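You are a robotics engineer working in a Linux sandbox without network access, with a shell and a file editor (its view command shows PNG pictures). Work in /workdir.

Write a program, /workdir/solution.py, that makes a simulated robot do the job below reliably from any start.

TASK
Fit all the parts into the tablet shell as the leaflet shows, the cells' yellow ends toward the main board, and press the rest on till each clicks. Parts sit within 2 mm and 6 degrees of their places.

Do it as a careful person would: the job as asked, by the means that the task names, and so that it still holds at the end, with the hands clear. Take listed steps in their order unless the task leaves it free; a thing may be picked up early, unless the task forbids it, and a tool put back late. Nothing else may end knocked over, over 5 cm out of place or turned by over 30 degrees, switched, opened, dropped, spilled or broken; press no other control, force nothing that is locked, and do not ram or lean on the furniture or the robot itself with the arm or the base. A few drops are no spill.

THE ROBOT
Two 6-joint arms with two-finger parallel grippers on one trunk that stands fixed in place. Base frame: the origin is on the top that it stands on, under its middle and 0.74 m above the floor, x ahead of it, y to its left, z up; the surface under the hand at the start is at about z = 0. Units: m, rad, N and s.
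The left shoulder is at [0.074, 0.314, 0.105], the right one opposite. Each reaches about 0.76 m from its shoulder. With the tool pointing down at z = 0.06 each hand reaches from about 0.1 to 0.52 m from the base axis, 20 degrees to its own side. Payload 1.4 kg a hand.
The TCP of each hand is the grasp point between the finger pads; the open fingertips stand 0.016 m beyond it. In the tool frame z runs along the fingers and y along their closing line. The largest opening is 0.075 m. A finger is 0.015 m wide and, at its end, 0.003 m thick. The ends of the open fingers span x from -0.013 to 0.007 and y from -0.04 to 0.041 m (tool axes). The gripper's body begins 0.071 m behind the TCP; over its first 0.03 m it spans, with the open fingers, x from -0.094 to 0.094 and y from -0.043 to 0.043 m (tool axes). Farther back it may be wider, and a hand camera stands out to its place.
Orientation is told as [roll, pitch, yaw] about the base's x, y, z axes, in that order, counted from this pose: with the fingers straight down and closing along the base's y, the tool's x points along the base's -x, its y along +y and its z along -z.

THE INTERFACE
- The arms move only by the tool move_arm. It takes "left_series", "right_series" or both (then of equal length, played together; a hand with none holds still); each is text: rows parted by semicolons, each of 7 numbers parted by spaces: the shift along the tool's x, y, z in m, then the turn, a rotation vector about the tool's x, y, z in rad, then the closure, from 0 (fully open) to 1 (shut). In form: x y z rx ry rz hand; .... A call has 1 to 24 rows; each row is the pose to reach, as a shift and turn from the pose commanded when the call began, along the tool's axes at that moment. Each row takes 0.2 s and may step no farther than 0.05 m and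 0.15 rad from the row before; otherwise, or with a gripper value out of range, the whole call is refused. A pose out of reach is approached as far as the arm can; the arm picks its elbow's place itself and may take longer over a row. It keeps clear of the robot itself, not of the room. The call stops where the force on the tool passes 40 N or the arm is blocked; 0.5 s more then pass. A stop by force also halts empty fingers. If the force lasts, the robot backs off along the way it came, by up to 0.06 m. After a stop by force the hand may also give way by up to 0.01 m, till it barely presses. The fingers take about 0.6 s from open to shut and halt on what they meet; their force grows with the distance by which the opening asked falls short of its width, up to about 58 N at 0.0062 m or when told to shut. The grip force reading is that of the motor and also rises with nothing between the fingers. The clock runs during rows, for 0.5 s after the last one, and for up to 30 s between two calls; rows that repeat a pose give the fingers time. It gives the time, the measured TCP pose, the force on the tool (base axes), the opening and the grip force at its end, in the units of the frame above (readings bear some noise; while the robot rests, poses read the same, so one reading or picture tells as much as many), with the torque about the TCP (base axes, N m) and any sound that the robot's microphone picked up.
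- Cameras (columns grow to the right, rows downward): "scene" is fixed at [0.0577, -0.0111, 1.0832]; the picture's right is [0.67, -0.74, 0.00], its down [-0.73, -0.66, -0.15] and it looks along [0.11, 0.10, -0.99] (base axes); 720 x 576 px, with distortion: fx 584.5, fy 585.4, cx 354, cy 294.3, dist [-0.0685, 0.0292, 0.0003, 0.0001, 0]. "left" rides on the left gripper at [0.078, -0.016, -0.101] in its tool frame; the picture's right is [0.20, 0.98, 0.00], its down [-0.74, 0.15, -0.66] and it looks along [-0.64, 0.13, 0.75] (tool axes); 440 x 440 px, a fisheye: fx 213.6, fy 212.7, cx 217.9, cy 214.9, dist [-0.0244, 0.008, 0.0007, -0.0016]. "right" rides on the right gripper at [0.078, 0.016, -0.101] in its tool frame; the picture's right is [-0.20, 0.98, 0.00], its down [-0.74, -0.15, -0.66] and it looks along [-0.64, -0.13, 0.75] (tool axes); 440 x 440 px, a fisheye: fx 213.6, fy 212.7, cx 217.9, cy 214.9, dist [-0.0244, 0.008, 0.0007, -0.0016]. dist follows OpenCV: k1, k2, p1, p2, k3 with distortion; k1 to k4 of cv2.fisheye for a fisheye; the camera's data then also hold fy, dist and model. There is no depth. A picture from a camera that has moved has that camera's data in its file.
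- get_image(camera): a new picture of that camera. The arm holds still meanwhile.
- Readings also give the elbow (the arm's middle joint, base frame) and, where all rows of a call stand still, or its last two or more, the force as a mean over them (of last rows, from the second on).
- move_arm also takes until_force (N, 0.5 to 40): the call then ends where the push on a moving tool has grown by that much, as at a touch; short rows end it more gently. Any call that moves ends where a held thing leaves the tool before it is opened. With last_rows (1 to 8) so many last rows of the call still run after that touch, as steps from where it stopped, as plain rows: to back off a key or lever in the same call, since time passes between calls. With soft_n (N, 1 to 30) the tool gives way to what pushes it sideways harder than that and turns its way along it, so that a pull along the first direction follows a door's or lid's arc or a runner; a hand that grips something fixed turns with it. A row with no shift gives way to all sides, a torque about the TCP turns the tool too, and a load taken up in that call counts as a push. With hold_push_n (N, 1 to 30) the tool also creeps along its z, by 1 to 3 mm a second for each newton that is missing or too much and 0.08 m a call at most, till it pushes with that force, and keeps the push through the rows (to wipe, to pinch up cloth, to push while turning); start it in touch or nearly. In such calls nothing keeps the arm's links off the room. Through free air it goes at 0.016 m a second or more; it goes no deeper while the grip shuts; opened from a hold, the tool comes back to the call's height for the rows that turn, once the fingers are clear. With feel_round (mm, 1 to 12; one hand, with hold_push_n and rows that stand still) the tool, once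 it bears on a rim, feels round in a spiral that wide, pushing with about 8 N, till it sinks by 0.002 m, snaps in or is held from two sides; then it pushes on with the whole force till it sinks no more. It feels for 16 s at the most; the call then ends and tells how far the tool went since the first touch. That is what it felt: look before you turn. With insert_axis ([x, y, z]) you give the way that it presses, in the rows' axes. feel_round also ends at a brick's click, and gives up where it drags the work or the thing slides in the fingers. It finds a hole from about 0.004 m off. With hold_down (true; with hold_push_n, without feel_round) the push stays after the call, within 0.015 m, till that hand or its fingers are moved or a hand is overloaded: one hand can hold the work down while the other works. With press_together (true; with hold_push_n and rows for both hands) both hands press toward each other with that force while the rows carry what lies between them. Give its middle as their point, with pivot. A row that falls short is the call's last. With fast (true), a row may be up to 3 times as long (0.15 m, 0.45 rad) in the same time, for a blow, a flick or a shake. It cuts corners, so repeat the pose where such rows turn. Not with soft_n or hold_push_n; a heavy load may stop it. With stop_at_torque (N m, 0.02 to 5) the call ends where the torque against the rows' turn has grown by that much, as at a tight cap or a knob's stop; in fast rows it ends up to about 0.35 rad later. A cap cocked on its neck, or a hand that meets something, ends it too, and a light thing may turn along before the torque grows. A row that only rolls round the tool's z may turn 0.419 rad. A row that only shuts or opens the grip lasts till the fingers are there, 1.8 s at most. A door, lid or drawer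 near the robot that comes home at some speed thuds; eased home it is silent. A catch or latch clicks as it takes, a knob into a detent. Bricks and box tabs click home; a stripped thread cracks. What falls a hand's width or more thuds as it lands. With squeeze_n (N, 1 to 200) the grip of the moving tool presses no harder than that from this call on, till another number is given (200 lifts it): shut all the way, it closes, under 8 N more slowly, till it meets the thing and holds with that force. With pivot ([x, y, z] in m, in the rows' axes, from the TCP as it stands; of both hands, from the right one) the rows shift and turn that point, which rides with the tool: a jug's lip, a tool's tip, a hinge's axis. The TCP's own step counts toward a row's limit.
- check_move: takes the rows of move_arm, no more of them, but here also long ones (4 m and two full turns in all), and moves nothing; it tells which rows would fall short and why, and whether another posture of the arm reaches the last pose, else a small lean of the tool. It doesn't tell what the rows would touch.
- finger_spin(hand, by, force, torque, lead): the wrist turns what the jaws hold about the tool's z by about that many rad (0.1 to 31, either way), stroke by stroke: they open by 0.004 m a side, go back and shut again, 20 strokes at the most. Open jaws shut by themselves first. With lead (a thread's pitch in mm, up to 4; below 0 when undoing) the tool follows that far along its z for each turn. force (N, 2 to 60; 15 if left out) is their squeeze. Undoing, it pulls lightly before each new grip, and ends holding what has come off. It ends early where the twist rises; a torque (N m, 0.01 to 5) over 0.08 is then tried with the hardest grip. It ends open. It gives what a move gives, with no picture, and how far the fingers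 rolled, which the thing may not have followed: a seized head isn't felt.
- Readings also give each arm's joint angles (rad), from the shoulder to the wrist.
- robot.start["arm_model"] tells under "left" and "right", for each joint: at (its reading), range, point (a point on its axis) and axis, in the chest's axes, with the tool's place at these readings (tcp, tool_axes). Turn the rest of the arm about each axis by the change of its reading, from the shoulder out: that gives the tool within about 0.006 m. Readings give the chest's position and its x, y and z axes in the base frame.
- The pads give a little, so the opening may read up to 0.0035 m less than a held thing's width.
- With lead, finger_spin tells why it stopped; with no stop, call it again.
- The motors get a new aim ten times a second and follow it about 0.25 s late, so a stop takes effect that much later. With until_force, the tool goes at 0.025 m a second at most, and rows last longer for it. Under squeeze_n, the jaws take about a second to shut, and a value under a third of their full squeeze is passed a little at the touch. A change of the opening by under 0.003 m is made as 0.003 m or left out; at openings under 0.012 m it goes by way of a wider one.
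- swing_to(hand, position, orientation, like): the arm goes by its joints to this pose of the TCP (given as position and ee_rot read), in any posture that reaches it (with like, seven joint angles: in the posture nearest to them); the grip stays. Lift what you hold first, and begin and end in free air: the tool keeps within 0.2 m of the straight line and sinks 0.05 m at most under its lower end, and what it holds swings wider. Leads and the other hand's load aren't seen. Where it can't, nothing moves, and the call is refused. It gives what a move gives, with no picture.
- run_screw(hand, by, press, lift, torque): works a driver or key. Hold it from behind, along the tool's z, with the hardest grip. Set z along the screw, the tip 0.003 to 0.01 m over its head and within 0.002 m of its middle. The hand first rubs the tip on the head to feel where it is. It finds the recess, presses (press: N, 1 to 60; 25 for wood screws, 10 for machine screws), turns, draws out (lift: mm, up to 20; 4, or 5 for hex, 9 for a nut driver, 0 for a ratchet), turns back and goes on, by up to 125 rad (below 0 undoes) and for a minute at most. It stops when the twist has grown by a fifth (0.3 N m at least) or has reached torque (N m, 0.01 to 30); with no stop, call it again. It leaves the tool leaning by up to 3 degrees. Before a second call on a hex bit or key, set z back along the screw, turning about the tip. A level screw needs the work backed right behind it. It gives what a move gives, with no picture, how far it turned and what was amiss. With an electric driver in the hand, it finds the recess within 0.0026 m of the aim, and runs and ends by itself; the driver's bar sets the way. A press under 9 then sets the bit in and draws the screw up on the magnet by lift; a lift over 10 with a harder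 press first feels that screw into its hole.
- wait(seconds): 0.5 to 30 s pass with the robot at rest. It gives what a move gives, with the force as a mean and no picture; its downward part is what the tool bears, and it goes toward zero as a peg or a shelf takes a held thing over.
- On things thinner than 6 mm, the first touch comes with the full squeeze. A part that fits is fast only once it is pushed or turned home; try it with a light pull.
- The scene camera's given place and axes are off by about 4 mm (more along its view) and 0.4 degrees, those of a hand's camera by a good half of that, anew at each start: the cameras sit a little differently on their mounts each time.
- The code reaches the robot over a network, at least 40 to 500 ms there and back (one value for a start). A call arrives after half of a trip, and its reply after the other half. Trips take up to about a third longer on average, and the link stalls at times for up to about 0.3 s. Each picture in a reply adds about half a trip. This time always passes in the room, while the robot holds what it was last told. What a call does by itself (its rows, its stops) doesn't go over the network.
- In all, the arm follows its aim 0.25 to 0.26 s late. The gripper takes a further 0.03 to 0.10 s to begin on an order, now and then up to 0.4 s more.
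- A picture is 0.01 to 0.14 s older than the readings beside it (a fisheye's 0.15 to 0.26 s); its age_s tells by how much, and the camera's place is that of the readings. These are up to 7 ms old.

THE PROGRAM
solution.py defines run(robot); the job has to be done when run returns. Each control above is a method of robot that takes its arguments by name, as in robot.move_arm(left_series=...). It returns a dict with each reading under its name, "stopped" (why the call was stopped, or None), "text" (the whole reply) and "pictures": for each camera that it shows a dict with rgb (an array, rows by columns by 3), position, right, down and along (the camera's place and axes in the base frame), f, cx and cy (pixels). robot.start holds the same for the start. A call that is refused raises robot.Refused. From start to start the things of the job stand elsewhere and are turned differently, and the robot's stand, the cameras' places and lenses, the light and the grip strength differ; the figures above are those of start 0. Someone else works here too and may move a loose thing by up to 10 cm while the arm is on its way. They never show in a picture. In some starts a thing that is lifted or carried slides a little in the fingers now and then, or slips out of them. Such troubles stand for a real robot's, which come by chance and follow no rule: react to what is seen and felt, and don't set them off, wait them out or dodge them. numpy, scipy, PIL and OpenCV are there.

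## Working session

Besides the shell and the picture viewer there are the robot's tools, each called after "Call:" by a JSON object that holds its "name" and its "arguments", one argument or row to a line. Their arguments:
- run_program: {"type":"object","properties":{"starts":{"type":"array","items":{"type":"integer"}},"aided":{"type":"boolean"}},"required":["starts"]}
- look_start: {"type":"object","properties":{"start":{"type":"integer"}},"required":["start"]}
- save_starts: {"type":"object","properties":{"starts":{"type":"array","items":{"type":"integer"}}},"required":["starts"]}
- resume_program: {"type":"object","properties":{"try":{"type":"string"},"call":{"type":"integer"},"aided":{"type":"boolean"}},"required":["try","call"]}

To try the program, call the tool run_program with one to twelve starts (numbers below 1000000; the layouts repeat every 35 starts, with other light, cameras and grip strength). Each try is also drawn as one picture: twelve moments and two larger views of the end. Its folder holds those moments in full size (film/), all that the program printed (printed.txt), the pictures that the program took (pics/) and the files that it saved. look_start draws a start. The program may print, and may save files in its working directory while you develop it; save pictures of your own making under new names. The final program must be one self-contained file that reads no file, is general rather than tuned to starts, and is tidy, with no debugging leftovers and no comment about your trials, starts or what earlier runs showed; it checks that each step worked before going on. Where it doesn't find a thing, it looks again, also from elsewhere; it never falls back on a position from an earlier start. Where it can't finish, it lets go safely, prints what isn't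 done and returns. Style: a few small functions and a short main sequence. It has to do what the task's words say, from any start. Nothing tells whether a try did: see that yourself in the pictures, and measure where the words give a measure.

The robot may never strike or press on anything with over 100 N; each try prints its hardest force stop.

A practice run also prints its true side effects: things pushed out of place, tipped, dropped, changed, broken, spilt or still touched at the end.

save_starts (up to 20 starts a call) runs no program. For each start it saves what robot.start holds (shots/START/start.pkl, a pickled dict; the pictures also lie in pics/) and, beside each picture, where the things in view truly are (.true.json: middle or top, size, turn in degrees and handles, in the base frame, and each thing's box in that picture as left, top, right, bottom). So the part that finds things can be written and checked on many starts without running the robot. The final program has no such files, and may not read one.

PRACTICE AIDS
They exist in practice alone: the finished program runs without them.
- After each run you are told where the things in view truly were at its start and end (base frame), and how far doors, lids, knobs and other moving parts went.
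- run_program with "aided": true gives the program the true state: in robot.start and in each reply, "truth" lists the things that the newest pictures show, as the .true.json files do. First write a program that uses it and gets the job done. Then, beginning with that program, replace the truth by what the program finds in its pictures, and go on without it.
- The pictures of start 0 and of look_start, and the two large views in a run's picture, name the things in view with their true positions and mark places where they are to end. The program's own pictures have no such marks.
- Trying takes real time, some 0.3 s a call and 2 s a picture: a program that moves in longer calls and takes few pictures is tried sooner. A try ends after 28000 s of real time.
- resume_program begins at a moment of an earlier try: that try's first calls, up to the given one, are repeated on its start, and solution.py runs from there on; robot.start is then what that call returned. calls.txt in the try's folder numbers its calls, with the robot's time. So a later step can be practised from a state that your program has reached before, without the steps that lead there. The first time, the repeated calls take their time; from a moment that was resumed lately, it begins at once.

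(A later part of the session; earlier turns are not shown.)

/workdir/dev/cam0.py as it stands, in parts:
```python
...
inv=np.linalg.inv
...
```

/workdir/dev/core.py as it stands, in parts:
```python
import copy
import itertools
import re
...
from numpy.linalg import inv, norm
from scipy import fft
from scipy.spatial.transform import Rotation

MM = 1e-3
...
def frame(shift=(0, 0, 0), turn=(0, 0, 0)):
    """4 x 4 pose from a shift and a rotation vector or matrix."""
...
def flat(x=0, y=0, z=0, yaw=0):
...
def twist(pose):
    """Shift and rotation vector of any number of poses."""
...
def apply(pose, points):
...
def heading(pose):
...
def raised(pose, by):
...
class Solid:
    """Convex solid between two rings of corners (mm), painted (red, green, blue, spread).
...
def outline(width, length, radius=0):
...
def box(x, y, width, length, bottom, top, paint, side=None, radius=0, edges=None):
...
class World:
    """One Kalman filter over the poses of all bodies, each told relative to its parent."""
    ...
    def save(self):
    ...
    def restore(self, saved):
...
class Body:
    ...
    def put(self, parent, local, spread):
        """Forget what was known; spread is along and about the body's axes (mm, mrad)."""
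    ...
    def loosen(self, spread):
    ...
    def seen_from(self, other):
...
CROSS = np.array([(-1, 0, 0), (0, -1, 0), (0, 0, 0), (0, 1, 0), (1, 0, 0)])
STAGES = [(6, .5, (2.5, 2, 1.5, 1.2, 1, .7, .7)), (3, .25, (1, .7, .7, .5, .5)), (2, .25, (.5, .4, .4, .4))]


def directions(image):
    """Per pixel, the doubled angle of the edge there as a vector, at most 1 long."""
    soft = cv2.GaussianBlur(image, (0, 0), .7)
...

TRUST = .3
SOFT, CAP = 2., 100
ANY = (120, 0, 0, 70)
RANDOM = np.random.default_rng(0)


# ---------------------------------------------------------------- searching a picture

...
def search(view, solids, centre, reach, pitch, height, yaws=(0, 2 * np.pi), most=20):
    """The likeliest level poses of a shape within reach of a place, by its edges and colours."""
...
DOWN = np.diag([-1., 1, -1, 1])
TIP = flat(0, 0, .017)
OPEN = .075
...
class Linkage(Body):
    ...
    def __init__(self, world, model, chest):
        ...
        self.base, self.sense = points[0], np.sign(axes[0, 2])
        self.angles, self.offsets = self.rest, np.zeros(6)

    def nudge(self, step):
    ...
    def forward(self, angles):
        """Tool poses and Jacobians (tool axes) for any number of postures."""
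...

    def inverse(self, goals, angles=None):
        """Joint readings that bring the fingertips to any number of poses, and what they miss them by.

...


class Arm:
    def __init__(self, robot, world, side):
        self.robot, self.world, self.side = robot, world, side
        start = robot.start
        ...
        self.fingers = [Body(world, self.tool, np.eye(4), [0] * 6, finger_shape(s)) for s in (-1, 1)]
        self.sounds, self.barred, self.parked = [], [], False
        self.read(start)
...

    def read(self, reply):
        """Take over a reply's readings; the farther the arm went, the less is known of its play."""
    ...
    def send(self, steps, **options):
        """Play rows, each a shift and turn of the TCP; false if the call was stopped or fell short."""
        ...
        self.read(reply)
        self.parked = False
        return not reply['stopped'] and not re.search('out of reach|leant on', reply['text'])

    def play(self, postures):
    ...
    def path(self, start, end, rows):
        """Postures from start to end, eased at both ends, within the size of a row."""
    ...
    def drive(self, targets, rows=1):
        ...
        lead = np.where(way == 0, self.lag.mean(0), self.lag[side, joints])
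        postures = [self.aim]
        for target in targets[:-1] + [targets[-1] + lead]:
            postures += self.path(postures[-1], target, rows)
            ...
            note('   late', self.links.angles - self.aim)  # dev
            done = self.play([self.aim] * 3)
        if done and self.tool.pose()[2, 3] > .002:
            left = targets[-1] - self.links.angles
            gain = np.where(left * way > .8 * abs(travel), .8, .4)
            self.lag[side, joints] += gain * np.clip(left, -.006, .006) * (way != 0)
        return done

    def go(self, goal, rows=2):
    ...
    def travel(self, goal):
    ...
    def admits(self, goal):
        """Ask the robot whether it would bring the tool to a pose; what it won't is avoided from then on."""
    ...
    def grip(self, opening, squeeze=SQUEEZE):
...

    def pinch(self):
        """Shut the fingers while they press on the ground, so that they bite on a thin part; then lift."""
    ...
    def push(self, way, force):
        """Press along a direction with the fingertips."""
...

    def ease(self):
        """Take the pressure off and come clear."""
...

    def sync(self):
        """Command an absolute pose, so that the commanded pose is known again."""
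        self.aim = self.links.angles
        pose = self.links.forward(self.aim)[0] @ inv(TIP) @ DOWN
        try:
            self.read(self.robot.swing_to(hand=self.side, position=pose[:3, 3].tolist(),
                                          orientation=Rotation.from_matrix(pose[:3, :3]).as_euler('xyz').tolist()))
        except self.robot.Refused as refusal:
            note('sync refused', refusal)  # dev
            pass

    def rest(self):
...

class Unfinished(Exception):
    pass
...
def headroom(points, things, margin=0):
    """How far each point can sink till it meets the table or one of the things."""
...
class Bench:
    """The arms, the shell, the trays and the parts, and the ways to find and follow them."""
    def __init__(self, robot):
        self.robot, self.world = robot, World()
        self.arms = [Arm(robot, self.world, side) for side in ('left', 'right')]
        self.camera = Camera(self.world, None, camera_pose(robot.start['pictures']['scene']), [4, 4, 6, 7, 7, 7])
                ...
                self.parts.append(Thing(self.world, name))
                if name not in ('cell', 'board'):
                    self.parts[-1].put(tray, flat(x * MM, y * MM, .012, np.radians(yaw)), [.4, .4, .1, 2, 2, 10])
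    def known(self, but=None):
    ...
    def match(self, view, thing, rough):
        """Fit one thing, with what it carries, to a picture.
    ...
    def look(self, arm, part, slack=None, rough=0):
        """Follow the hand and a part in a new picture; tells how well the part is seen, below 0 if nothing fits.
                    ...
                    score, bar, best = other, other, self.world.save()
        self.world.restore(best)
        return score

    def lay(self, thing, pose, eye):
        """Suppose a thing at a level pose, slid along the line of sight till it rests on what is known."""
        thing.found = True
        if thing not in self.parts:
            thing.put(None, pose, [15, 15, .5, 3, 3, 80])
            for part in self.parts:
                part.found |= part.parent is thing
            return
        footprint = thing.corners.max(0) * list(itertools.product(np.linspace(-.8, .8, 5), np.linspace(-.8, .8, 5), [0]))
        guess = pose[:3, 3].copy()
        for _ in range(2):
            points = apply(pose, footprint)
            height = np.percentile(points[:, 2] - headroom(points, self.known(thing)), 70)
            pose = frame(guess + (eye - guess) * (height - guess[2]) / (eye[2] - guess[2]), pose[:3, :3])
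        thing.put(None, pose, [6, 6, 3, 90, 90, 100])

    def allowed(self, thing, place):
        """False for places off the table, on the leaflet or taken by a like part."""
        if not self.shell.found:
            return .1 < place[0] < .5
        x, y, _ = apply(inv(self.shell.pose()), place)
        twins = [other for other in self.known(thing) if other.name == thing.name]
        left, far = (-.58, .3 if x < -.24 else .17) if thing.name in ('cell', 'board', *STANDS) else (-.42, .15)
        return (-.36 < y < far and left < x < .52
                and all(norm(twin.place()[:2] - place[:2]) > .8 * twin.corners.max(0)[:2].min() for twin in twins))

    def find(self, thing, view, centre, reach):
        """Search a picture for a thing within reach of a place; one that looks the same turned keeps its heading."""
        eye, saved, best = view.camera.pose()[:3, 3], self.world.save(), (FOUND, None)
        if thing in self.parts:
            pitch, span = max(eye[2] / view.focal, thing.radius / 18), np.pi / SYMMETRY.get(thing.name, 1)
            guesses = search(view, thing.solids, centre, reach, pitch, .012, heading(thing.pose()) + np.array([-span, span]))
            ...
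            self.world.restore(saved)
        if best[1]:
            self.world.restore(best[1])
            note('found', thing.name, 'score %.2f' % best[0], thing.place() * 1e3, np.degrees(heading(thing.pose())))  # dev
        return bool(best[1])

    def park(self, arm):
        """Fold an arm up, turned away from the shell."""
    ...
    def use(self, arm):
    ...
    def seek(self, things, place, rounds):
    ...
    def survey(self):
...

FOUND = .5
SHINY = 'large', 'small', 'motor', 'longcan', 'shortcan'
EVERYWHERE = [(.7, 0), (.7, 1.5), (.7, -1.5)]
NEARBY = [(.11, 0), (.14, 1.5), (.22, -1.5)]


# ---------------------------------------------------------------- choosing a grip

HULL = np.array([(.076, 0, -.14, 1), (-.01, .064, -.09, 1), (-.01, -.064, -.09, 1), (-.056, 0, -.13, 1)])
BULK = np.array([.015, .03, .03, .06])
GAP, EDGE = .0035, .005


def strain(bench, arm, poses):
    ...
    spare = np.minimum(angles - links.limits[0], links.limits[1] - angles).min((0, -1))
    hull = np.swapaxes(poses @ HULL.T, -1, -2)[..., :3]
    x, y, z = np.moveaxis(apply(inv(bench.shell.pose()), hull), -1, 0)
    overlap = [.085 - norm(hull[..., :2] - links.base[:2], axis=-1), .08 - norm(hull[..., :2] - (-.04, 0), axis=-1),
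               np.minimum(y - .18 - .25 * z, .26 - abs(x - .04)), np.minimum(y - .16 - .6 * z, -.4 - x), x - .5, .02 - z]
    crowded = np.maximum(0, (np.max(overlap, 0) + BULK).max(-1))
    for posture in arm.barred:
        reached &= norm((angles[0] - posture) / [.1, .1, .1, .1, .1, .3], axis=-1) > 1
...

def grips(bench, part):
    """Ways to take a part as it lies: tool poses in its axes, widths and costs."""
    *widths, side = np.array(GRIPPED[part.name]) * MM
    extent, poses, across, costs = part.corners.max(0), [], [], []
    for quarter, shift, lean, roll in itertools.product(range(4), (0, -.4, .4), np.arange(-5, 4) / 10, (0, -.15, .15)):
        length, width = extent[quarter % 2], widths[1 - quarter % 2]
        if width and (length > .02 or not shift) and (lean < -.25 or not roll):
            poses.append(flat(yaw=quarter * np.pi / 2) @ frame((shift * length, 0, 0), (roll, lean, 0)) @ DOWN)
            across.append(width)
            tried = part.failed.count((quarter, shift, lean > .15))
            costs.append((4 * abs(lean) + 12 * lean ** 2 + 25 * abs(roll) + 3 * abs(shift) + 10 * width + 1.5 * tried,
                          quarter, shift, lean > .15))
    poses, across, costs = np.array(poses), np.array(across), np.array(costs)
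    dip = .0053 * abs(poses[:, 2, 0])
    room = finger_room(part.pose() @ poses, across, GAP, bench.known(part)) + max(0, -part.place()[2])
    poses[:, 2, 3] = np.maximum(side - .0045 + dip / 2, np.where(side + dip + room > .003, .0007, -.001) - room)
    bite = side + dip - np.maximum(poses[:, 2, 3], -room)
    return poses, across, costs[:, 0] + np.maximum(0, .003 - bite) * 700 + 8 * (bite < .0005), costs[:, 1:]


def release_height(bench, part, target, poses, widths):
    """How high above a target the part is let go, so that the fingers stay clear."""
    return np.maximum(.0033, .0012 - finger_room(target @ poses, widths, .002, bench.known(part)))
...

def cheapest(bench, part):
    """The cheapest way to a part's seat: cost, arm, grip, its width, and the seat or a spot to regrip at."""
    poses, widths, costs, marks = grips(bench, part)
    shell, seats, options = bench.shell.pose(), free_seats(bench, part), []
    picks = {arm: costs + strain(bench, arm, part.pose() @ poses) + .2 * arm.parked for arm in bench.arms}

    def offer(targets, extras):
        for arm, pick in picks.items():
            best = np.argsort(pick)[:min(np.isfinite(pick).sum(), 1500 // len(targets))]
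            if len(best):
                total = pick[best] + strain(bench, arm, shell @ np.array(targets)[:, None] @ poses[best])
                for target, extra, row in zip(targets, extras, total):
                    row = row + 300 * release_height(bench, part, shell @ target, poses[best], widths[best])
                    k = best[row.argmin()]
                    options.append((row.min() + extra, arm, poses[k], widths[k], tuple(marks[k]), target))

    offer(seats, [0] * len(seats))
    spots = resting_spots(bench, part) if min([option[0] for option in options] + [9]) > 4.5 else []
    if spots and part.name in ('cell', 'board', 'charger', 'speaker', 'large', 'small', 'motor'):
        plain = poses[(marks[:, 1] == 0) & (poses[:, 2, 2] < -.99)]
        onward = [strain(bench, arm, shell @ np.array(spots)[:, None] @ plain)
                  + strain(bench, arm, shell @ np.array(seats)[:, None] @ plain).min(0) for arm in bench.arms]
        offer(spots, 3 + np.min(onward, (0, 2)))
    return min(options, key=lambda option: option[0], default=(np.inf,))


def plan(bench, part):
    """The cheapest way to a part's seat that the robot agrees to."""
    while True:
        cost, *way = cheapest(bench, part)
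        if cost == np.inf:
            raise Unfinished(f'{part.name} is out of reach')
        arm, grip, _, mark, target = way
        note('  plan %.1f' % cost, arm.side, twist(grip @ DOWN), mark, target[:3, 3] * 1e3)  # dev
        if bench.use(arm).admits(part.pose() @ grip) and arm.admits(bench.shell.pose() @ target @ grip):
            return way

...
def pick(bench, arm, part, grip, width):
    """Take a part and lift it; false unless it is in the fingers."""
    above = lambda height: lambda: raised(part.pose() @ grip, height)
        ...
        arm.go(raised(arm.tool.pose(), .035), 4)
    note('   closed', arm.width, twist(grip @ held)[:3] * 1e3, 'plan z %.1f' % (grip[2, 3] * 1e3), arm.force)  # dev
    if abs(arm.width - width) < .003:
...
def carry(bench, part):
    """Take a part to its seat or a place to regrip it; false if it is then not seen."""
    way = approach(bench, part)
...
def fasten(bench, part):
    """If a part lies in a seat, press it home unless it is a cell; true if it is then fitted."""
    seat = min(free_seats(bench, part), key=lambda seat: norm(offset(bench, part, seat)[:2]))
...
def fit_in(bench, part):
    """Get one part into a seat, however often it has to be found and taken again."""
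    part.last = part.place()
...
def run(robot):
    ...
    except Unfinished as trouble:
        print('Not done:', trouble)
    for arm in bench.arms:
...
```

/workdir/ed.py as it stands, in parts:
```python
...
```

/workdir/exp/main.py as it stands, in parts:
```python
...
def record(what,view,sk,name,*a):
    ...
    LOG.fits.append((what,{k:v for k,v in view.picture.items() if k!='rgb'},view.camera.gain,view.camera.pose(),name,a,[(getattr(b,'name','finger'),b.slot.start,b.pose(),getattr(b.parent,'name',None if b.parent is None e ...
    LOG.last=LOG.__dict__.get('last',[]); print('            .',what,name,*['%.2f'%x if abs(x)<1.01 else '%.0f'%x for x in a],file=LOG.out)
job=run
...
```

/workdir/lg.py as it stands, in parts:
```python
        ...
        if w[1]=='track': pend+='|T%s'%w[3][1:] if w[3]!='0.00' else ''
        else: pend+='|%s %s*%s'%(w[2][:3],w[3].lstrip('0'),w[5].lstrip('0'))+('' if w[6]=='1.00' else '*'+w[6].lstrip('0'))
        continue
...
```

View /workdir/v/a.png

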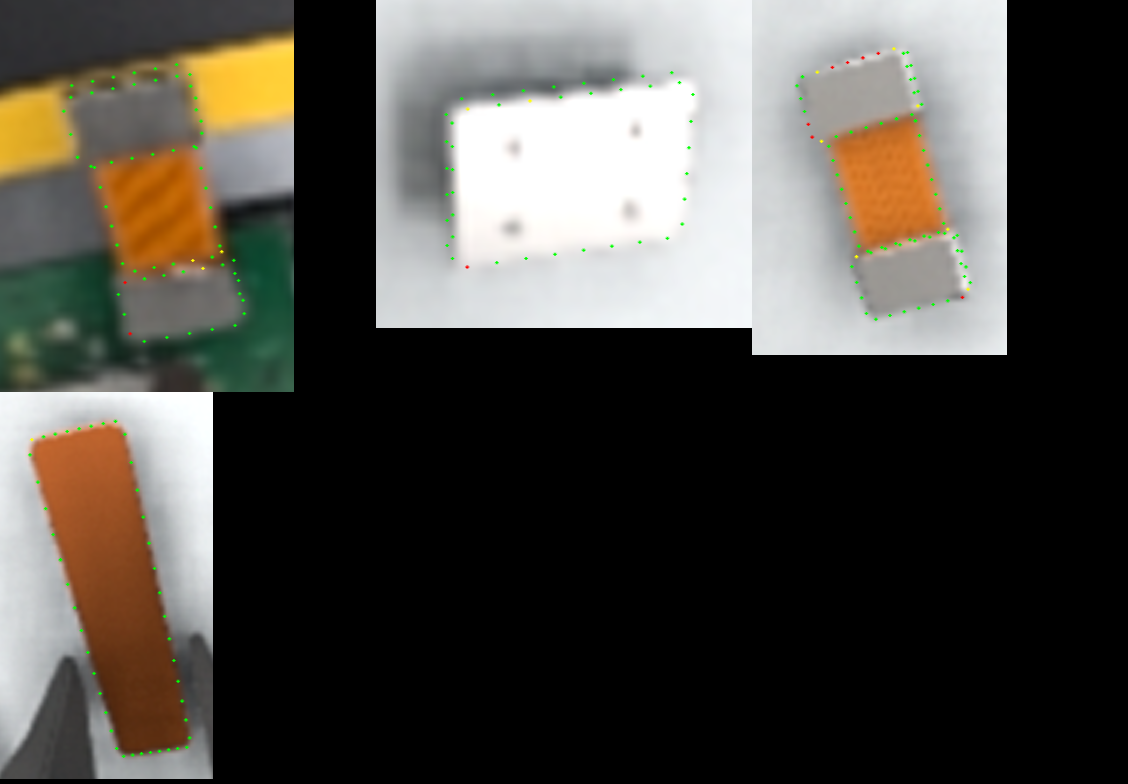

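```bash
cd /workdir && cp src/p2_shapes.py dev/p2_param.py && cp -r src /tmp/src_ctx5
cat > src/p2_shapes.py <<'E'
# ---------------------------------------------------------------- shapes (mm), as the leaflet shows them

ALU, PATCH, BLACK, DARK = (130, 130, 137, 35), (88, 88, 93, 12), (38, 38, 40, 10), (55, 54, 54, 12)
WHITE, PAPER, STEEL, MESH = (180, 183, 183, 15), (205, 203, 195, 20), (150, 148, 145, 60), (115, 112, 112, 25)
GOLD, BLUE, GREEN, YELLOW = (190, 160, 70, 40), (35, 50, 100, 20), (35, 85, 55, 18), (205, 160, 45, 20)
FILM, COPPER, ORANGE, RUBBER = (190, 110, 40, 20), (170, 85, 40, 35), (215, 105, 40, 20), (45, 44, 43, 10)
BOTH = -1, 1

# In the leaflet's order: the places in the shell, whose x runs to the right and y toward the main board.
SEATS = {
    'main board': [(0, 48, 19.3)],
    'charging board': [(0, -67, 18)],
    'cell': [(-40, -14, 18), (40, -14, 18)],
    'motor': [(-99, 0, 18)],
    'large camera': [(-70, 50, 18)],
    'small camera': [(70, 50, 18)],
    'speaker': [(99 * s, 48 * t, 18) for s in BOTH for t in BOTH],
    'long can': [(-24, 54, 21.9)],
    'short can': [(22, 54, 21.9)],
    'long ribbon': [(0, -13.3, 22.9)],
    'short ribbon': [(-40, 25.4, 22.9), (40, 25.4, 22.9)],
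    'spreader': [(0, 54, 23.6)],
}

# The pedestals of the two trays, with the turn (degrees) of what lies on each.
STANDS = {
    'left tray': [('cell', -42, 75, 0), ('cell', 42, 75, 0), *[('speaker', x, -15, 0) for x in (-66, -22, 22, 66)],
                  ('motor', -50, -85, 0), ('large camera', 0, -85, 0), ('small camera', 50, -85, 0)],
    'right tray': [('main board', -22, 93, 0), ('spreader', -25, 37, 0), ('long can', 5, -13, 0),
                   ('short can', -55, -13, 0), ('charging board', -47.5, -81, 180), ('short ribbon', 18, -81, 0),
                   ('short ribbon', 62, -81, 0), ('long ribbon', 65.5, 54, 0)],
}
STREWN = 'main board', 'cell'
SHINY = 'motor', 'large camera', 'small camera', 'long can', 'short can'
SYMMETRY = {'motor': 40, 'large camera': 4, 'small camera': 4, 'main board': 1, 'charging board': 1, 'cell': 1}


def socket(x, y, width, length, bottom, top):
    return [box(x, y, width, length, bottom, top, BLACK), box(x, y, 9.24, 2.08, top, top + .05, GOLD)]


def fence(x, width):
    return [box(x, 5.9, width, 16, 1.36, 2.79, STEEL), box(x, 5.9, width - 4.4, 11.6, 2.79, 2.84, BLACK)]


def lens(width, bottom, top):
    return box(0, 0, width, width, bottom, top, BLACK, BLACK, width / 2)


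def ribbon(length):
    return [box(0, 0, 10, length - 15.8, .3, .7, FILM),
            *[box(0, s * (length - 7.9) / 2, 12, 7.9, 0, 2.2, STEEL, STEEL, edges='tb') for s in BOTH]]


SHAPES = {
    'main board': [box(0, 0, 104, 32, 0, 1.36, GREEN), *fence(-24, 30), *fence(22, 22),
                   *[solid for x in (-40, 0, 40) for solid in socket(x, -11.58, 11.77, 5.49, 1.36, 3.78)]],
    'charging board': [box(0, 0, 44, 16, 0, 1.84, BLUE), box(0, -4.5, 8.98, 6.79, 1.84, 4.79, STEEL),
                       *[box(17.93 * s, 0, 6.22, 11.2, 1.84, 4.42, DARK) for s in BOTH],
                       *socket(0, 3.97, 11.78, 5.1, 1.84, 5)],
    'cell': [box(0, 0, 55, 66, 0, 4.87, STEEL, STEEL, edges='b'), box(0, -4.05, 53.97, 56.3, 4.87, 4.92, DARK, DARK),
             box(0, 28.16, 53.54, 8.48, 4.87, 4.97, YELLOW, YELLOW), box(0, -19.48, 53.97, 8.26, 4.87, 4.97, PAPER, PAPER)],
    'motor': [box(0, 0, 12, 12, 0, 4.55, GOLD, radius=6), box(0, 0, 4.99, 4.99, 4.55, 4.85, BLACK, radius=2.495)],
    'large camera': [box(0, 0, 15, 15, 0, 6.08, STEEL), lens(11.21, 6.08, 7.59)],
    'small camera': [box(0, 0, 11, 11, 0, 5.04, STEEL), lens(7.82, 5.04, 6.66)],
    'speaker': [box(0, 0, 20, 34, 0, 5.52, DARK, BLACK), box(0, 0, 14.4, 20.5, 5.52, 5.57, MESH)],
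    'long can': [box(0, 0, 30, 16, 0, 1.7, STEEL, STEEL, edges='tb')],
    'short can': [box(0, 0, 22, 16, 0, 1.7, STEEL, STEEL, edges='tb')],
    'long ribbon': ribbon(108),
    'short ribbon': ribbon(30),
    'spreader': [box(0, 0, 80, 18, 0, 1.1, COPPER)],
}

# Where a part can be gripped: x, y, quarter turns of the hand, width, top of the gripped sides, lowest fingertip.
HANDLES = {
    'main board': [(x, -11.6, quarter, width, 3.8, 1.4) for x in (0, -40, 40) for quarter, width in enumerate((5.5, 11.8))]
                  + [(x, 0, 0, 32, 1.3, -9) for x in (0, -21, 21)],
    'charging board': [(0, 0, 0, 16, 1.5, -9), (0, 4, 1, 11.8, 5, 1.9), (-9, 0, 0, 16, 1.5, -9), (9, 0, 0, 16, 1.5, -9)],
    'cell': [handle for s in (0, -12, 12) for handle in ((s, 0, 0, 66, 4.8, -9), (0, s, 1, 55, 4.8, -9))],
    'motor': [(0, 0, quarter / 2, 12, 4, -9) for quarter in range(4)],
    'large camera': [(0, 0, quarter, 15, 5, -9) for quarter in (0, 1)],
    'small camera': [(0, 0, quarter, 11, 4.5, -9) for quarter in (0, 1)],
    'speaker': [(0, 0, 0, 34, 5.5, -9), (0, 0, 1, 20, 5.5, -9)],
    'long can': [(0, 0, 0, 16, 1.7, -9), (0, 0, 1, 30, 1.7, -9)],
    'short can': [(0, 0, 0, 16, 1.7, -9), (0, 0, 1, 22, 1.7, -9)],
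    'long ribbon': [(0, y, 1, 10, .7, -9) for y in (0, -22, 22)] + [(0, 50 * s, 1, 12, 2, -9) for s in BOTH],
    'short ribbon': [(0, 0, 1, 10, .7, -9), (0, 0, 0, 30, 2, -9), (0, -11, 1, 12, 2, -9), (0, 11, 1, 12, 2, -9)],
    'spreader': [(x, 0, 0, 18, 1, -9) for x in (0, -16, 16)],
}
PRESS = {'main board': [(0, 0), (-44, 4), (44, 4)], 'charging board': [(-9, 0), (9, 0)],
         'long ribbon': [(0, 0), (0, 20), (0, -20)], 'short ribbon': [(0, 0), (0, 4)], 'spreader': [(0, 0), (-16, 0), (16, 0)]}


def extent(name):
    return np.concatenate([solid.corners for solid in SHAPES[name]]).max(0)[:2] / MM


def guides(name, x, y):
    """The mark on the shell's floor under a part, and the angles at its corners."""
    half = extent(name).round(1)
    (a, b), (along, across), top = half + .35, np.minimum(7, .6 * half), 21.1 if name == 'main board' else 20
    solids = [box(x, y, *(2 * half - 2), 18, 18.05, PATCH)]
    for s, t in itertools.product(BOTH, BOTH):
        solids += [box(x + s * (a + .75 - along / 2), y + t * (b + .75), along + 1.5, 1.5, 18, top, BLACK, BLACK, edges='t'),
                   box(x + s * (a + .75), y + t * (b - across / 2), 1.5, across, 18, top, BLACK, BLACK, edges='t')]
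    return solids


def shell_shape():
    solids = [box(0, 0, 275, 139, 0, 10, DARK, edges='t'), box(0, 0, 244, 164, 16, 18, ALU, radius=10, edges='')]
    for s in BOTH:
        solids += [box(120.75 * s, 0, 2.5, 144, 16, 21.6, ALU, edges='t'), box(0, 80.75 * s, 224, 2.5, 16, 21.6, ALU, edges='t')]
        solids += [box(128 * s, 45 * t, 12, 30, 10, 20, ORANGE, edges='t') for t in BOTH]
    solids += [box(x, 48, 8, 28, 18, 19.3, ALU) for x in (-44, 0, 44)]
    return solids + [solid for name in SEATS for x, y, z in SEATS[name] if z < 20 for solid in guides(name, x, y)]


def tray_shape(stands):
    return [box(0, 0, 170, 236, 0, 5.21, WHITE, radius=6.36, edges='t'),
            *[box(x, y, *(2 * extent(name).round(1) - 6), 5.21, 12, WHITE) for name, x, y, _ in stands]]


def finger_shape(side):
    cuts = [(-5.3, 5.35, .3, 2.75, -.8), (-16.7, 5.45, .2, 5.05, -13.9), (-30.1, 5.7, 1.1, 7.5, -28.2), (-42.4, 5.9, 4.2, 28.5, -78.8)]
    rings = [np.c_[outline(x1 - x0, y1 - y0) + ((x0 + x1) / 2, side * (y0 + y1) / 2), [z] * 4] for x0, x1, y0, y1, z in cuts]
    shape = [Solid(low, high, RUBBER, RUBBER, edges) for high, low, edges in zip(rings, rings[1:], ('tv', 'v', 'v'))]
    for solid in shape:
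        solid.face[:] = 0
    shape[-1].edges[:, 0] = shape[-1].edges.mean(1)
    return shape


SHAPES.update({name: tray_shape(stands) for name, stands in STANDS.items()}, shell=shell_shape())
E
cat > /tmp/e1.py <<'E'
import sys; sys.path.insert(0,'/workdir')
from ed import *
sub(G,'import copy\n','import collections\nimport copy\n')
sub(G,'from scipy import fft\n','from scipy import fft, optimize\n')
# vision constants to the top
sub(V,'''

TRUST = .3
SOFT, CAP = 2., 100
ANY = (120, 0, 0, 70)
RANDOM = np.random.default_rng(0)
''','')
sub(V,"(2, .25, (.5, .4, .4, .4))]\n","(2, .25, (.5, .4, .4, .4))]\nTRUST, SOFT, CAP = .3, 2., 100\nANY = (120, 0, 0, 70)\nRANDOM = np.random.default_rng(0)\n")
# arm
sub(A,"        self.angles, self.offsets = self.rest, np.zeros(6)\n","        self.wrist = inv(self.tcp) @ [*points[4], 1]\n        self.angles, self.offsets = self.rest, np.zeros(6)\n")
sub(A,"    def inverse(self, goals","""    def wrists(self, angles):
        \"\"\"Where the outermost motor of the wrist is.\"\"\"
        return self.forward(np.where(np.arange(6) == 5, self.rest, angles + self.offsets))[0] @ self.wrist

    def inverse(self, goals""")
sub(A,"def __init__(self, robot, world, side):\n        self.robot, self.world, self.side = robot, world, side","def __init__(self, robot, world, side, sounds):\n        self.robot, self.world, self.side, self.sounds = robot, world, side, sounds")
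sub(A,"self.sounds, self.barred, self.parked = [], [], False","self.barred, self.parked, self.leant = [], False, False")
sub(A,"re.findall(r'\\w+', line)","re.findall('snap|pop', line)")
sub(A,"""        self.parked = False
        return not reply['stopped'] and not re.search('out of reach|leant on', reply['text'])""","""        self.parked, self.leant = False, bool(re.search('leant on|on something outside', reply['text']))
        return not (reply['stopped'] or self.leant or 'out of reach' in reply['text'])""")
sub(A,"""        postures = [self.aim]
        for target""","""        postures, start = [self.aim], self.links.angles
        for target""")
sub(A,"""            done = self.play([self.aim] * 3)
        if done and self.tool.pose()[2, 3] > .002:
""","""            done = self.play([self.aim] * 3) and abs(self.links.angles - self.aim).max() < .035
            if not done:
                self.sync()
        if self.leant:
            self.barred.append(targets[-1])
            self.play(self.path(self.aim, start, 2))
        if done and self.tool.pose()[2, 3] > .002:
""")
sub(A,"(way != 0)\n        return done","(way != 0)\n            self.lag = np.clip(self.lag, -.025, .025)\n        return done")
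between(A,"    def pinch(self):","    def ease(self)","""    def push(self, force):
        \"\"\"Press straight down with the fingertips.\"\"\"
        return self.send(np.zeros((8, 6)), hold_push_n=force, insert_axis=(-self.tool.pose()[2, :3]).tolist())

""")
sub(A,"""    def sync(self):
        \"\"\"Command an absolute pose, so that the commanded pose is known again.\"\"\"
        self.aim = self.links.angles
        pose = self.links.forward(self.aim)[0] @ inv(TIP) @ DOWN
        try:
            self.read(self.robot.swing_to(hand=self.side, position=pose[:3, 3].tolist(),
                                          orientation=Rotation.from_matrix(pose[:3, :3]).as_euler('xyz').tolist()))
        except self.robot.Refused as refusal:
            note('sync refused', refusal)  # dev
            pass
""","""    def sync(self):
        \"\"\"Command an absolute pose, so that the commanded pose is known again.\"\"\"
        self.aim = self.links.angles
        pose = self.links.forward(self.aim)[0] @ inv(TIP) @ DOWN
        with contextlib.suppress(self.robot.Refused):
            self.read(self.robot.swing_to(hand=self.side, position=pose[:3, 3].tolist(),
                                          orientation=Rotation.from_matrix(pose[:3, :3]).as_euler('xyz').tolist()))
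""")
sub(G,'import copy\n','import contextlib\nimport copy\n')
s=open(A).read().rstrip()+'\n'; open(A,'w').write(s)
# bench
sub(B,'''

FOUND = .5
SHINY = 'large', 'small', 'motor', 'longcan', 'shortcan'
EVERYWHERE = [(.7, 0), (.7, 1.5), (.7, -1.5)]
NEARBY = [(.11, 0), (.14, 1.5), (.22, -1.5)]
''','')
sub(B,"class Unfinished","FOUND = .5\nEVERYWHERE = [(.7, 0), (.7, 1.5), (.7, -1.5)]\nNEARBY = [(.11, 0), (.14, 1.5), (.22, -1.5)]\n\n\nclass Unfinished")
sub(B,"self.robot, self.world = robot, World()\n        self.arms = [Arm(robot, self.world, side) for","self.robot, self.world, self.sounds = robot, World(), []\n        self.arms = [Arm(robot, self.world, side, self.sounds) for")
sub(B,"if name not in ('cell', 'board'):","if name not in STREWN:")
sub(B,"('cell', 'board', *STANDS)","(*STREWN, *STANDS)")
sub(B,"SYMMETRY.get(thing.name, 1)","SYMMETRY.get(thing.name, 2)")
sub(B,"""        self.world.restore(best)
        return score
""","""        if slack and score < .7 and part.parent is not arm.tool:
            self.world.restore(before)
            other = self.find(part, view, part.place(), .04, max(FOUND, bar))
            if other:
                return other
        self.world.restore(best)
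        return score
""")
between(B,"    def lay(self","    def allowed(",'''    def lay(self, thing, pose, eye):
        """Suppose a thing at a level pose, slid along the line of sight till it rests on what is known."""
        thing.found = True
        if thing not in self.parts:
            thing.put(None, pose, [15, 15, .5, 3, 3, 80])
            for part in self.parts:
                part.found |= part.parent is thing
            return
        guess = pose[:3, 3].copy()
        for _ in range(2):
            height = np.percentile(self.ground(thing, pose, .8)[1], 70)
            pose = frame(guess + (eye - guess) * (height - guess[2]) / (eye[2] - guess[2]), pose[:3, :3])
        thing.put(None, pose, [6, 6, 3, 90, 90, 100])

    def ground(self, part, pose, share):
        """Points on that share of a part's underside, and the height of what is known to lie below them."""
        ticks = np.linspace(-share, share, 11)
        footprint = part.corners.max(0) * list(itertools.product(ticks, ticks, [0]))
        points = apply(pose, footprint)
        return footprint, points[:, 2] - headroom(points, self.known(part))

    def settle(self, part):
        """Suppose a part tilted as it would come to rest on what is under it."""
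        x, y, _ = part.place()
        level = flat(x, y, 0, heading(part.pose()))
        footprint, height = self.ground(part, level, 1)
        plane = optimize.linprog([1, 0, 0], -np.c_[np.ones(len(height)), footprint[:, :2]], -height, bounds=(None, None)).x
        pitch, roll = np.arcsin(np.clip(plane[1:], -.7, .7))
        part.put(None, level @ frame((0, 0, plane[0]), (roll, -pitch, 0)), [3, 3, 1.5, 50, 50, 60])

''')
sub(B,"def find(self, thing, view, centre, reach):","def find(self, thing, view, centre, reach, bar=FOUND):")
sub(B,'"""Search a picture for a thing within reach of a place; one that looks the same turned keeps its heading."""','"""Search a picture for a thing within reach of a place; tells how well it is seen, 0 if not above the bar."""')
sub(B,"self.world.save(), (FOUND, None)","self.world.save(), (bar, None)")
sub(B,"""        if best[1]:
            self.world.restore(best[1])
""","""        if best[1] and thing in self.parts:
            self.world.restore(best[1])
            self.settle(thing)
            score, _, weight = self.match(view, thing, 1)
            if score * weight > .95 * best[0]:
                best = score * weight, self.world.save()
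                note('   settled', thing.pose()[2, :2] * 1e3)  # dev
        if best[1]:
            self.world.restore(best[1])
""")
sub(B,"        return bool(best[1])","        return best[0] if best[1] else 0")
# plan
sub(P,"GAP, EDGE = .0035, .005\n","GAP, EDGE = .0035, .005\nWay = collections.namedtuple('Way', 'cost arm grip width shallow mark target')\n")
sub(P,"(-.056, 0, -.13, 1)])\nBULK = np.array([.015, .03, .03, .06])","(-.056, 0, -.13, 1)])\nBULK = np.array([.015, .03, .03, .06, .055])")
sub(P,"    hull = np.swapaxes(poses @ HULL.T, -1, -2)[..., :3]\n","    hull = np.concatenate([np.swapaxes(poses @ HULL.T, -1, -2), links.wrists(angles[0])[..., None, :]], -2)[..., :3]\n")
sub(P,"""    overlap = [.085 - norm(hull[..., :2] - links.base[:2], axis=-1), .08 - norm(hull[..., :2] - (-.04, 0), axis=-1),
               np.minimum(y - .18 - .25 * z, .26 - abs(x - .04)), np.minimum(y - .16 - .6 * z, -.4 - x), x - .5, .02 - z]
    crowded = np.maximum(0, (np.max(overlap, 0) + BULK).max(-1))
""","""    base = np.where(z < .19, .085 - norm(hull[..., :2] - links.base[:2], axis=-1), -1)
    post, wall, table = .08 - norm(hull[..., :2] - (-.04, 0), axis=-1), x - .5, .02 - z
    leaflet, rack = np.minimum(y - .18 - .25 * z, .26 - abs(x - .04)), np.minimum(y - .16 - .6 * z, -.4 - x)
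    crowded = np.maximum(0, (np.max([base, post, wall, table, leaflet, rack], 0) + BULK).max(-1))
    reached &= (wall + BULK).max(-1) < .024
""")
between(P,"def grips(","def release_height",'''def grips(bench, part):
    """Ways to take a part as it lies: tool poses in its axes, widths, whether the tips must touch down, marks, costs."""
    ways = itertools.product(enumerate(HANDLES[part.name]), (0, 2), np.arange(-5, 4) / 10, (0, -.15, .15))
    poses, sizes, marks, costs = [], [], [], []
    for (k, (x, y, quarter, *size)), half, lean, roll in ways:
        if lean < -.25 or not roll:
            poses.append(flat(x * MM, y * MM, 0, (quarter + half) * np.pi / 2) @ frame(turn=(roll, lean, 0)) @ DOWN)
            sizes.append(size)
            marks.append((k, half, lean > .15))
            costs.append(4 * abs(lean) + 12 * lean ** 2 + 25 * abs(roll) + .06 * np.hypot(x, y) + .01 * size[0]
                         + 1.5 * part.failed.count(marks[-1]))
    poses, (widths, top, lowest) = np.array(poses), np.transpose(sizes) * MM
    dip = .0053 * abs(poses[:, 2, 0])
    ground = -finger_room(part.pose() @ poses, widths, GAP, bench.known(part)) - max(0, -part.place()[2])
    ground = np.maximum(ground, lowest + dip)
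    bite = top + dip - ground
    shallow = bite < .004
    poses[:, 2, 3] = np.where(shallow, ground, np.maximum(top - .0045 + dip / 2, ground + .0007))
    return poses, widths, shallow, marks, costs + np.maximum(0, .003 - bite) * 700 + 4 * (bite < .0016) + 8 * (bite < .0005)


''')
between(P,"def cheapest(","def plan(",'''def cheapest(bench, part):
    """The cheapest way to take a part to a seat, or to a spot to regrip it at."""
    poses, widths, shallow, marks, costs = grips(bench, part)
    shell, seats, ways = bench.shell.pose(), free_seats(bench, part), [Way(np.inf, *[None] * 6)]
    picks = {arm: costs + strain(bench, arm, part.pose() @ poses) + .2 * arm.parked for arm in bench.arms}

    def offer(targets, extras):
        for arm, pick in picks.items():
            best = np.argsort(pick)[:min(np.isfinite(pick).sum(), 1500 // len(targets))]
            if len(best):
                total = pick[best] + strain(bench, arm, shell @ np.array(targets)[:, None] @ poses[best])
                for target, extra, row in zip(targets, extras, total):
                    row = row + 300 * release_height(bench, part, shell @ target, poses[best], widths[best])
                    k = best[row.argmin()]
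                    ways.append(Way(row.min() + extra, arm, poses[k], widths[k], shallow[k], marks[k], target))

    offer(seats, [0] * len(seats))
    spots = resting_spots(bench, part) if min(way.cost for way in ways) > 5 and seats[0][2, 3] < .02 else []
    if spots:
        plain = poses[(np.array(marks)[:, 0] < 2) & (poses[:, 2, 2] < -.99)]
        onward = [strain(bench, arm, shell @ np.array(spots)[:, None] @ plain)
                  + strain(bench, arm, shell @ np.array(seats)[:, None] @ plain).min(0) for arm in bench.arms]
        offer(spots, 3 + np.min(onward, (0, 2)))
    return min(ways, key=lambda way: way.cost)


''')
between(P,"def plan(",None,'''def plan(bench, part):
    """The cheapest way that the robot agrees to."""
    while True:
        way = cheapest(bench, part)
        if way.cost == np.inf:
            raise Unfinished(f'the {part.name} is out of reach')
        note('  plan %.1f' % way.cost, way.arm.side, 'lean %.2f' % way.grip[2, 0], way.mark, way.shallow, way.target[:3, 3] * 1e3)  # dev
        if all(bench.use(way.arm).admits(pose @ way.grip) for pose in (part.pose(), bench.shell.pose() @ way.target)):
            return way
''')
E
python3 /tmp/e1.py
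cat > src/p8_job.py <<'E'


# ---------------------------------------------------------------- the job

NUDGED, SLID = [3, 3, 1.5, 60, 60, 100], [3, 3, 2, 120, 120, 40]


def close_in(bench, arm, part, goal, tolerance, tries):
    """Move and look till the tool, or the part that it holds, is where the goal wants it; false if it won't get there."""
    held = part.parent is arm.tool
    for attempt in range(tries + 4):
        if not arm.go(goal()):
            return False
        part.loosen([.15, .15, .1, 3, 3, 3])
        seen = bench.look(arm, part, SLID if held else None)
        point = part.local if held else np.eye(4)
        miss = twist(inv(goal() @ point) @ arm.tool.pose() @ point) / MM
        note('   miss', miss, '%.2f' % seen)  # dev
        if 0 <= seen < part.faint / 4 and not held:
            return False
        if seen >= 0 and (abs(miss) < np.array(tolerance) * (1 + attempt / 10 + (attempt >= tries) / 2)).all():
            return True
    return False


def approach(bench, part):
    """Bring a hand over a part and choose a way to take it as it is seen from there; None if it is not there."""
    for _ in range(4):
        way, before = plan(bench, part), part.pose()
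        way.arm.opening = min(OPEN, way.width + .02)
        way.arm.travel(raised(before @ way.grip, .045))
        part.loosen([1, 1, .2, 10, 10, 25])
        if bench.look(way.arm, part, [8, 8, 2, 80, 80, 150], 1) < part.faint:
            return None
        if norm(twist(inv(before) @ part.pose()) / [.006, .006, .002, .06, .06, .1]) < 1.5:
            break
    return way


def pick(bench, part, way):
    """Take a part and lift it; false unless it is in the fingers."""
    arm, above = way.arm, lambda height: lambda: raised(part.pose() @ way.grip, height)
    arm.grip(min(OPEN, way.width + 2 * GAP + .001))
    if not (close_in(bench, arm, part, above(.011), [1.3, 1.3, 3, 40, 40, 40], 4)
            and close_in(bench, arm, part, above(.002 * way.shallow), [2, 1.5, 1.3 + way.shallow, 60, 60, 40], 2)):
        return False
    held = inv(way.grip)
    slip = part.seen_from(arm.tool)[:3, 3] - held[:3, 3]
    held[:3, 3] += slip * [1, 0, not way.shallow]
    if way.shallow:
        arm.push(min(22, 5 + 5 * len(part.failed)))
    arm.grip(0)
    note('   closed', arm.width, slip * 1e3, 'plan z %.1f' % (way.grip[2, 3] * 1e3), arm.force)  # dev
    if abs(arm.width - way.width) > .003:
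        arm.grip(min(OPEN, way.width + 2 * GAP))
    if way.shallow:
        arm.ease()
    else:
        arm.go(raised(arm.tool.pose(), .035), 4)
    if abs(arm.width - way.width) <= .003:
        part.put(arm.tool, held, [.6, .6, .6, 25, 25, 15])
    return part.parent is arm.tool


def place(bench, part, way):
    """Carry the held part to just over its target; false if it doesn't get there."""
    arm, target = way.arm, lambda: bench.shell.pose() @ way.target
    above = lambda height: lambda: raised(target() @ inv(part.local), height)
    if not arm.travel(above(.03)()) or not holds(way):
        return False
    seen = bench.look(arm, part, SLID, 1)
    height = release_height(bench, part, target(), inv(part.local), way.width)
    note('   in hand', twist(way.grip @ part.local) * 1e3, 'release', height, '%.2f' % seen)  # dev
    slack = 3 if not way.target[2, 3] else .35 if part.name == 'cell' else .5
    return (close_in(bench, arm, part, above(height + .005), [2, 2, 3, 60, 60, 60], 2) and
            close_in(bench, arm, part, above(height), [slack, slack, 1.2, 40, 40, slack / part.radius], 10))


def holds(way):
    return way.arm.width > way.width - .003


def release(bench, part, way):
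    """Open as wide as there is room, come clear and see where the part lies; false if it is not seen."""
    arm, pose = way.arm, part.seen_from(bench.shell)
    note('   drop', holds(way) and offset(bench, part, way.target))  # dev
    if holds(way):
        part.put(bench.shell, flat(*pose[:2, 3], way.target[2, 3] + MM, heading(pose)), [1, 1, 1, 25, 25, 25])
    else:
        bench.lay(part, flat(*part.place(), heading(part.pose())), part.place() + [0, 0, 1])
    gaps = [gap for gap in (.006, .004, .003) if finger_room(arm.tool.pose(), way.width, gap, bench.known(part)) > 0]
    arm.grip(min(OPEN, way.width + 2 * max(gaps, default=.002)))
    arm.go(raised(arm.tool.pose(), .022))
    return bench.look(arm, part, NUDGED, 1) > part.faint / 2


def carry(bench, part):
    """Take a part to its seat or a place to regrip it; false if it is then not seen."""
    way = approach(bench, part)
    if not way:
        part.decoys.append(part.place())
        return False
    part.last = part.place()
    if not pick(bench, part, way):
        part.failed.append(way.mark)
        way.arm.go(raised(part.pose() @ way.grip, .03))
        part.loosen([2, 2, .5, 30, 30, 60])
        return True
    any(place(bench, part, way) for _ in range(3) if holds(way))
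    part.last = part.place()
    return release(bench, part, way)


def offset(bench, part, seat):
    return twist(inv(bench.shell.pose() @ seat) @ part.pose()) / MM


def seat_under(bench, part):
    """The seat that a part lies squarely in, if any."""
    for seat in free_seats(bench, part):
        off = offset(bench, part, seat)
        if norm(off[:2]) < 1.8 and (abs(off[5]) < 80 or part.name == 'motor'):
            return seat


def press(bench, part, spot):
    """Press a spot of a part with the shut fingertips, ever harder, till it clicks; true if it does."""
    point = lambda: apply(part.pose(), [*np.array(spot) * MM, .01])
    arm, turn = pressing(bench, point() - [0, 0, .007])

    def above():
        pose = flat(*point()) @ turn
        return raised(pose, .003 - finger_room(pose, 0, 0, bench.known()))

    arm.opening = 0
    arm.travel(raised(above(), .02))
    arm.grip(0)
    part.loosen([.5, .5, .2, 5, 5, 15])
    bench.look(arm, part, NUDGED if part.seat is None else None, 1)
    note('   laid', offset(bench, part, min(free_seats(bench, part), key=lambda seat: norm(offset(bench, part, seat)[:2]))))  # dev
    heard = len(bench.sounds)
    if seat_under(bench, part) is not None and close_in(bench, arm, part, above, [1, 1, 2, 90, 90, 90], 5):
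        for force in (13, 22, 30, 30):
            going = arm.push(force)
            note('   press', spot, force, arm.force, bench.sounds[heard:])  # dev
            if not going or 'snap' in bench.sounds[heard:]:
                break
        arm.ease()
    return bench.sounds[heard:][-1:] == ['snap']


def fasten(bench, part, heard):
    """If a part lies in a seat, press it home unless it is a cell; true if it is then fitted."""
    seat = seat_under(bench, part)
    note('   lies', offset(bench, part, min(free_seats(bench, part), key=lambda seat: norm(offset(bench, part, seat)[:2]))))  # dev
    if seat is None:
        return False
    if part.name == 'cell':
        home = (abs(offset(bench, part, seat)) < [.9, .9, 1.2, 20, 20, 25]).all()
    else:
        spots = (spot for spot in PRESS.get(part.name, [(0, 0)] * 2) if seat_under(bench, part) is not None)
        home = bench.sounds[heard:][-1:] == ['snap'] or any(press(bench, part, spot) for spot in spots)
    if home:
        part.seat = seat
        part.put(bench.shell, seat, [.3, .3, .2, 3, 3, 8])
        bench.look(next(arm for arm in bench.arms if not arm.parked), part, rough=1)
        note('   DONE', part.name, offset(bench, part, seat))  # dev
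    return home


def fit_in(bench, part):
    """Get one part into a seat, however often it has to be found and taken again."""
    part.last, heard = part.place(), len(bench.sounds)
    for attempt in range(15):
        note('PART', part.name, attempt)  # dev
        if not carry(bench, part):
            part.found = False
            bench.seek([part], part.last, NEARBY + EVERYWHERE * (part.name in STREWN))
        if fasten(bench, part, heard):
            return
    raise Unfinished(f'the {part.name} does not stay in its seat')


def secure(bench, last):
    """Press again, nearest first, as long as a part that has clicked is heard to have come loose."""
    latched = [part for part in bench.parts if part.seat is not None and part.name != 'cell']
    loose = lambda: bench.sounds.count('snap') - bench.sounds.count('pop') < len(latched)
    for part in sorted(latched, key=lambda part: norm(part.place() - last.place())):
        if loose():
            note('SECURE', part.name)  # dev
            press(bench, part, PRESS.get(part.name, [(0, 0)])[0])
    if loose():
        raise Unfinished('a part has come loose')


def assemble(bench):
    for name in SEATS:
        for part in sorted((part for part in bench.parts if part.name == name), key=lambda part: -part.place()[2]):
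            fit_in(bench, part)
            secure(bench, part)


def run(robot):
    bench = Bench(robot)
    try:
        bench.survey()
        assemble(bench)
    except Unfinished as trouble:
        print('Not done:', trouble)
    for arm in bench.arms:
        bench.park(arm)
E
sed -i "s/print('            .',what,name,/print('            .',what,str(name).replace(' ','_'),/" exp/main.py
sed -i "s/w\[2\]\[:3\]/''.join(x[:2] for x in w[2].split('_'))/" lg.py
python3 build.py exp/main.py; cat dev/t26.py; cat dev/t25.py; cat dev/dv.py
```

```text
from layouts import *
import core,sys
core.note=print; core.record=lambda *a:0
def bench(n):
    class R: start=pickle.load(open(f'/workdir/shots/{n}/start.pkl','rb'))
    B=Bench(R); L=layout(n)
    if n==2: L['shell']=flat(.312,-.11,0,-np.pi/2)
    for th in [B.shell]+B.trays:
        T=L.get(th.name)
        if T is None: T=flat(.25,L['shell'][1,3]+(.29 if th.name=='trayL' else -.29),0,-np.pi/2)
        B.lay(th,T,None)
    loose=list(L['loose'])
    for p in B.parts:
        if not p.parent:
            c=[l for l in loose if l[0]==p.name]
            if c:
                loose=[l for l in loose if l is not c[0]]; T=c[0][1].copy(); T[2,3]=max(0,T[2,3]); p.put(None,T,[0]*6); p.found=True
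    return B
if __name__=='__main__':
  for n in eval(sys.argv[1]):
    B=bench(n); out=[]; t=time.process_time()
    for name in LEAFLET:
        for part in [p for p in B.parts if p.name==name and p.found]:
            s=name[:7]+':'
            for it in range(3):
                cost,*way=cheapest(B,part)
                if cost==np.inf: s+='INF'; break
                arm,grip,width,mark,target=way; lean=np.arccos(-grip[2,2])
                s+='%s%.0f'%(arm.side[0].upper(),cost)+('/%.1f'%lean if lean>.01 else '')
                part.put(B.shell,target,[0]*6)
                if target[2,3]: part.seat=target; break
                s+='>'
            out.append(s)
    print(n,'%.0fs'%(time.process_time()-t),' '.join(out),flush=True)
from layouts import *
import core,sys
core.note=print; core.record=lambda w,v,sk,n,*a: print('      .',w,n,np.array(a)) if VERB else 0
VERB=len(sys.argv)>2
for n in eval(sys.argv[1]):
    R,log=load(12,n); B=Bench(R); L=layout(n); print('==',n,[(k,L[k][:2,3]*1e3,round(np.degrees(heading(L[k])))) for k in('shell','trayL','trayR') if k in L],[(k,T[:3,3]*1e3) for k,T,_ in L['loose']])
    V=[(i,l) for i,l in enumerate(log) if l[0]=='get_image']
    for j in (8,9,10,3,4,0,6,7):
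        i,l=V[j]; side=l[1]['camera']; t=time.process_time()
        if side!='scene': a=B.arms[side=='right']; a.read(log[i-1][2]); v=View(l[2]['pictures'][side],a.camera)
        else: v=View(l[2]['pictures'][side],B.camera)
        eye=v.camera.pose()[:3,3]; c,r=(B.shell.place(),.7) if side=='scene' else (eye,1.3*eye[2])
        st=not B.orient(v)
        for th in [B.shell]+B.trays+[p for p in B.parts if not p.parent]:
            if not th.found and (B.shell.found or th is B.shell): B.find(th,v,c,r)
        print(' view',l[3],'bad' if st else '','%.1fs'%(time.process_time()-t))
        if len(B.known())==20: break
from core import *
import pickle,time
from cam0 import save,grid,up
np.set_printoptions(precision=2,suppress=True,linewidth=220)
def overlay(sk,k=3,roi=None,view=None,bright=1):
    view=view or sk.view
    im=cv2.resize(np.clip(view.picture['rgb']/view.camera.gain*bright,0,255).astype(np.uint8),None,fx=k,fy=k,interpolation=cv2.INTER_CUBIC)
    if sk is not None:
        uv=(view.project(unit(sk.points)+sk.across*getattr(sk,'shift',np.zeros(len(sk.points)))[:,None]/view.focal)+.5)*k-.5
        for (u,v),g in zip(uv,getattr(sk,'good',np.ones(len(uv)))):
            cv2.circle(im,(int(u*16),int(v*16)),16,(0,255,0) if g>.3 else (255,255,0) if g>.095 else (255,0,0),-1,cv2.LINE_AA,4)
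    return im[roi[1]*k:roi[3]*k,roi[0]*k:roi[2]*k] if roi else im
def load(run,start='*'):
    import glob
    st,log=pickle.load(open(glob.glob(f'/workdir/runs/{run:03d}_start{start}/log.pkl')[0],'rb'))
    class Rb: start=st
    return Rb,log
```

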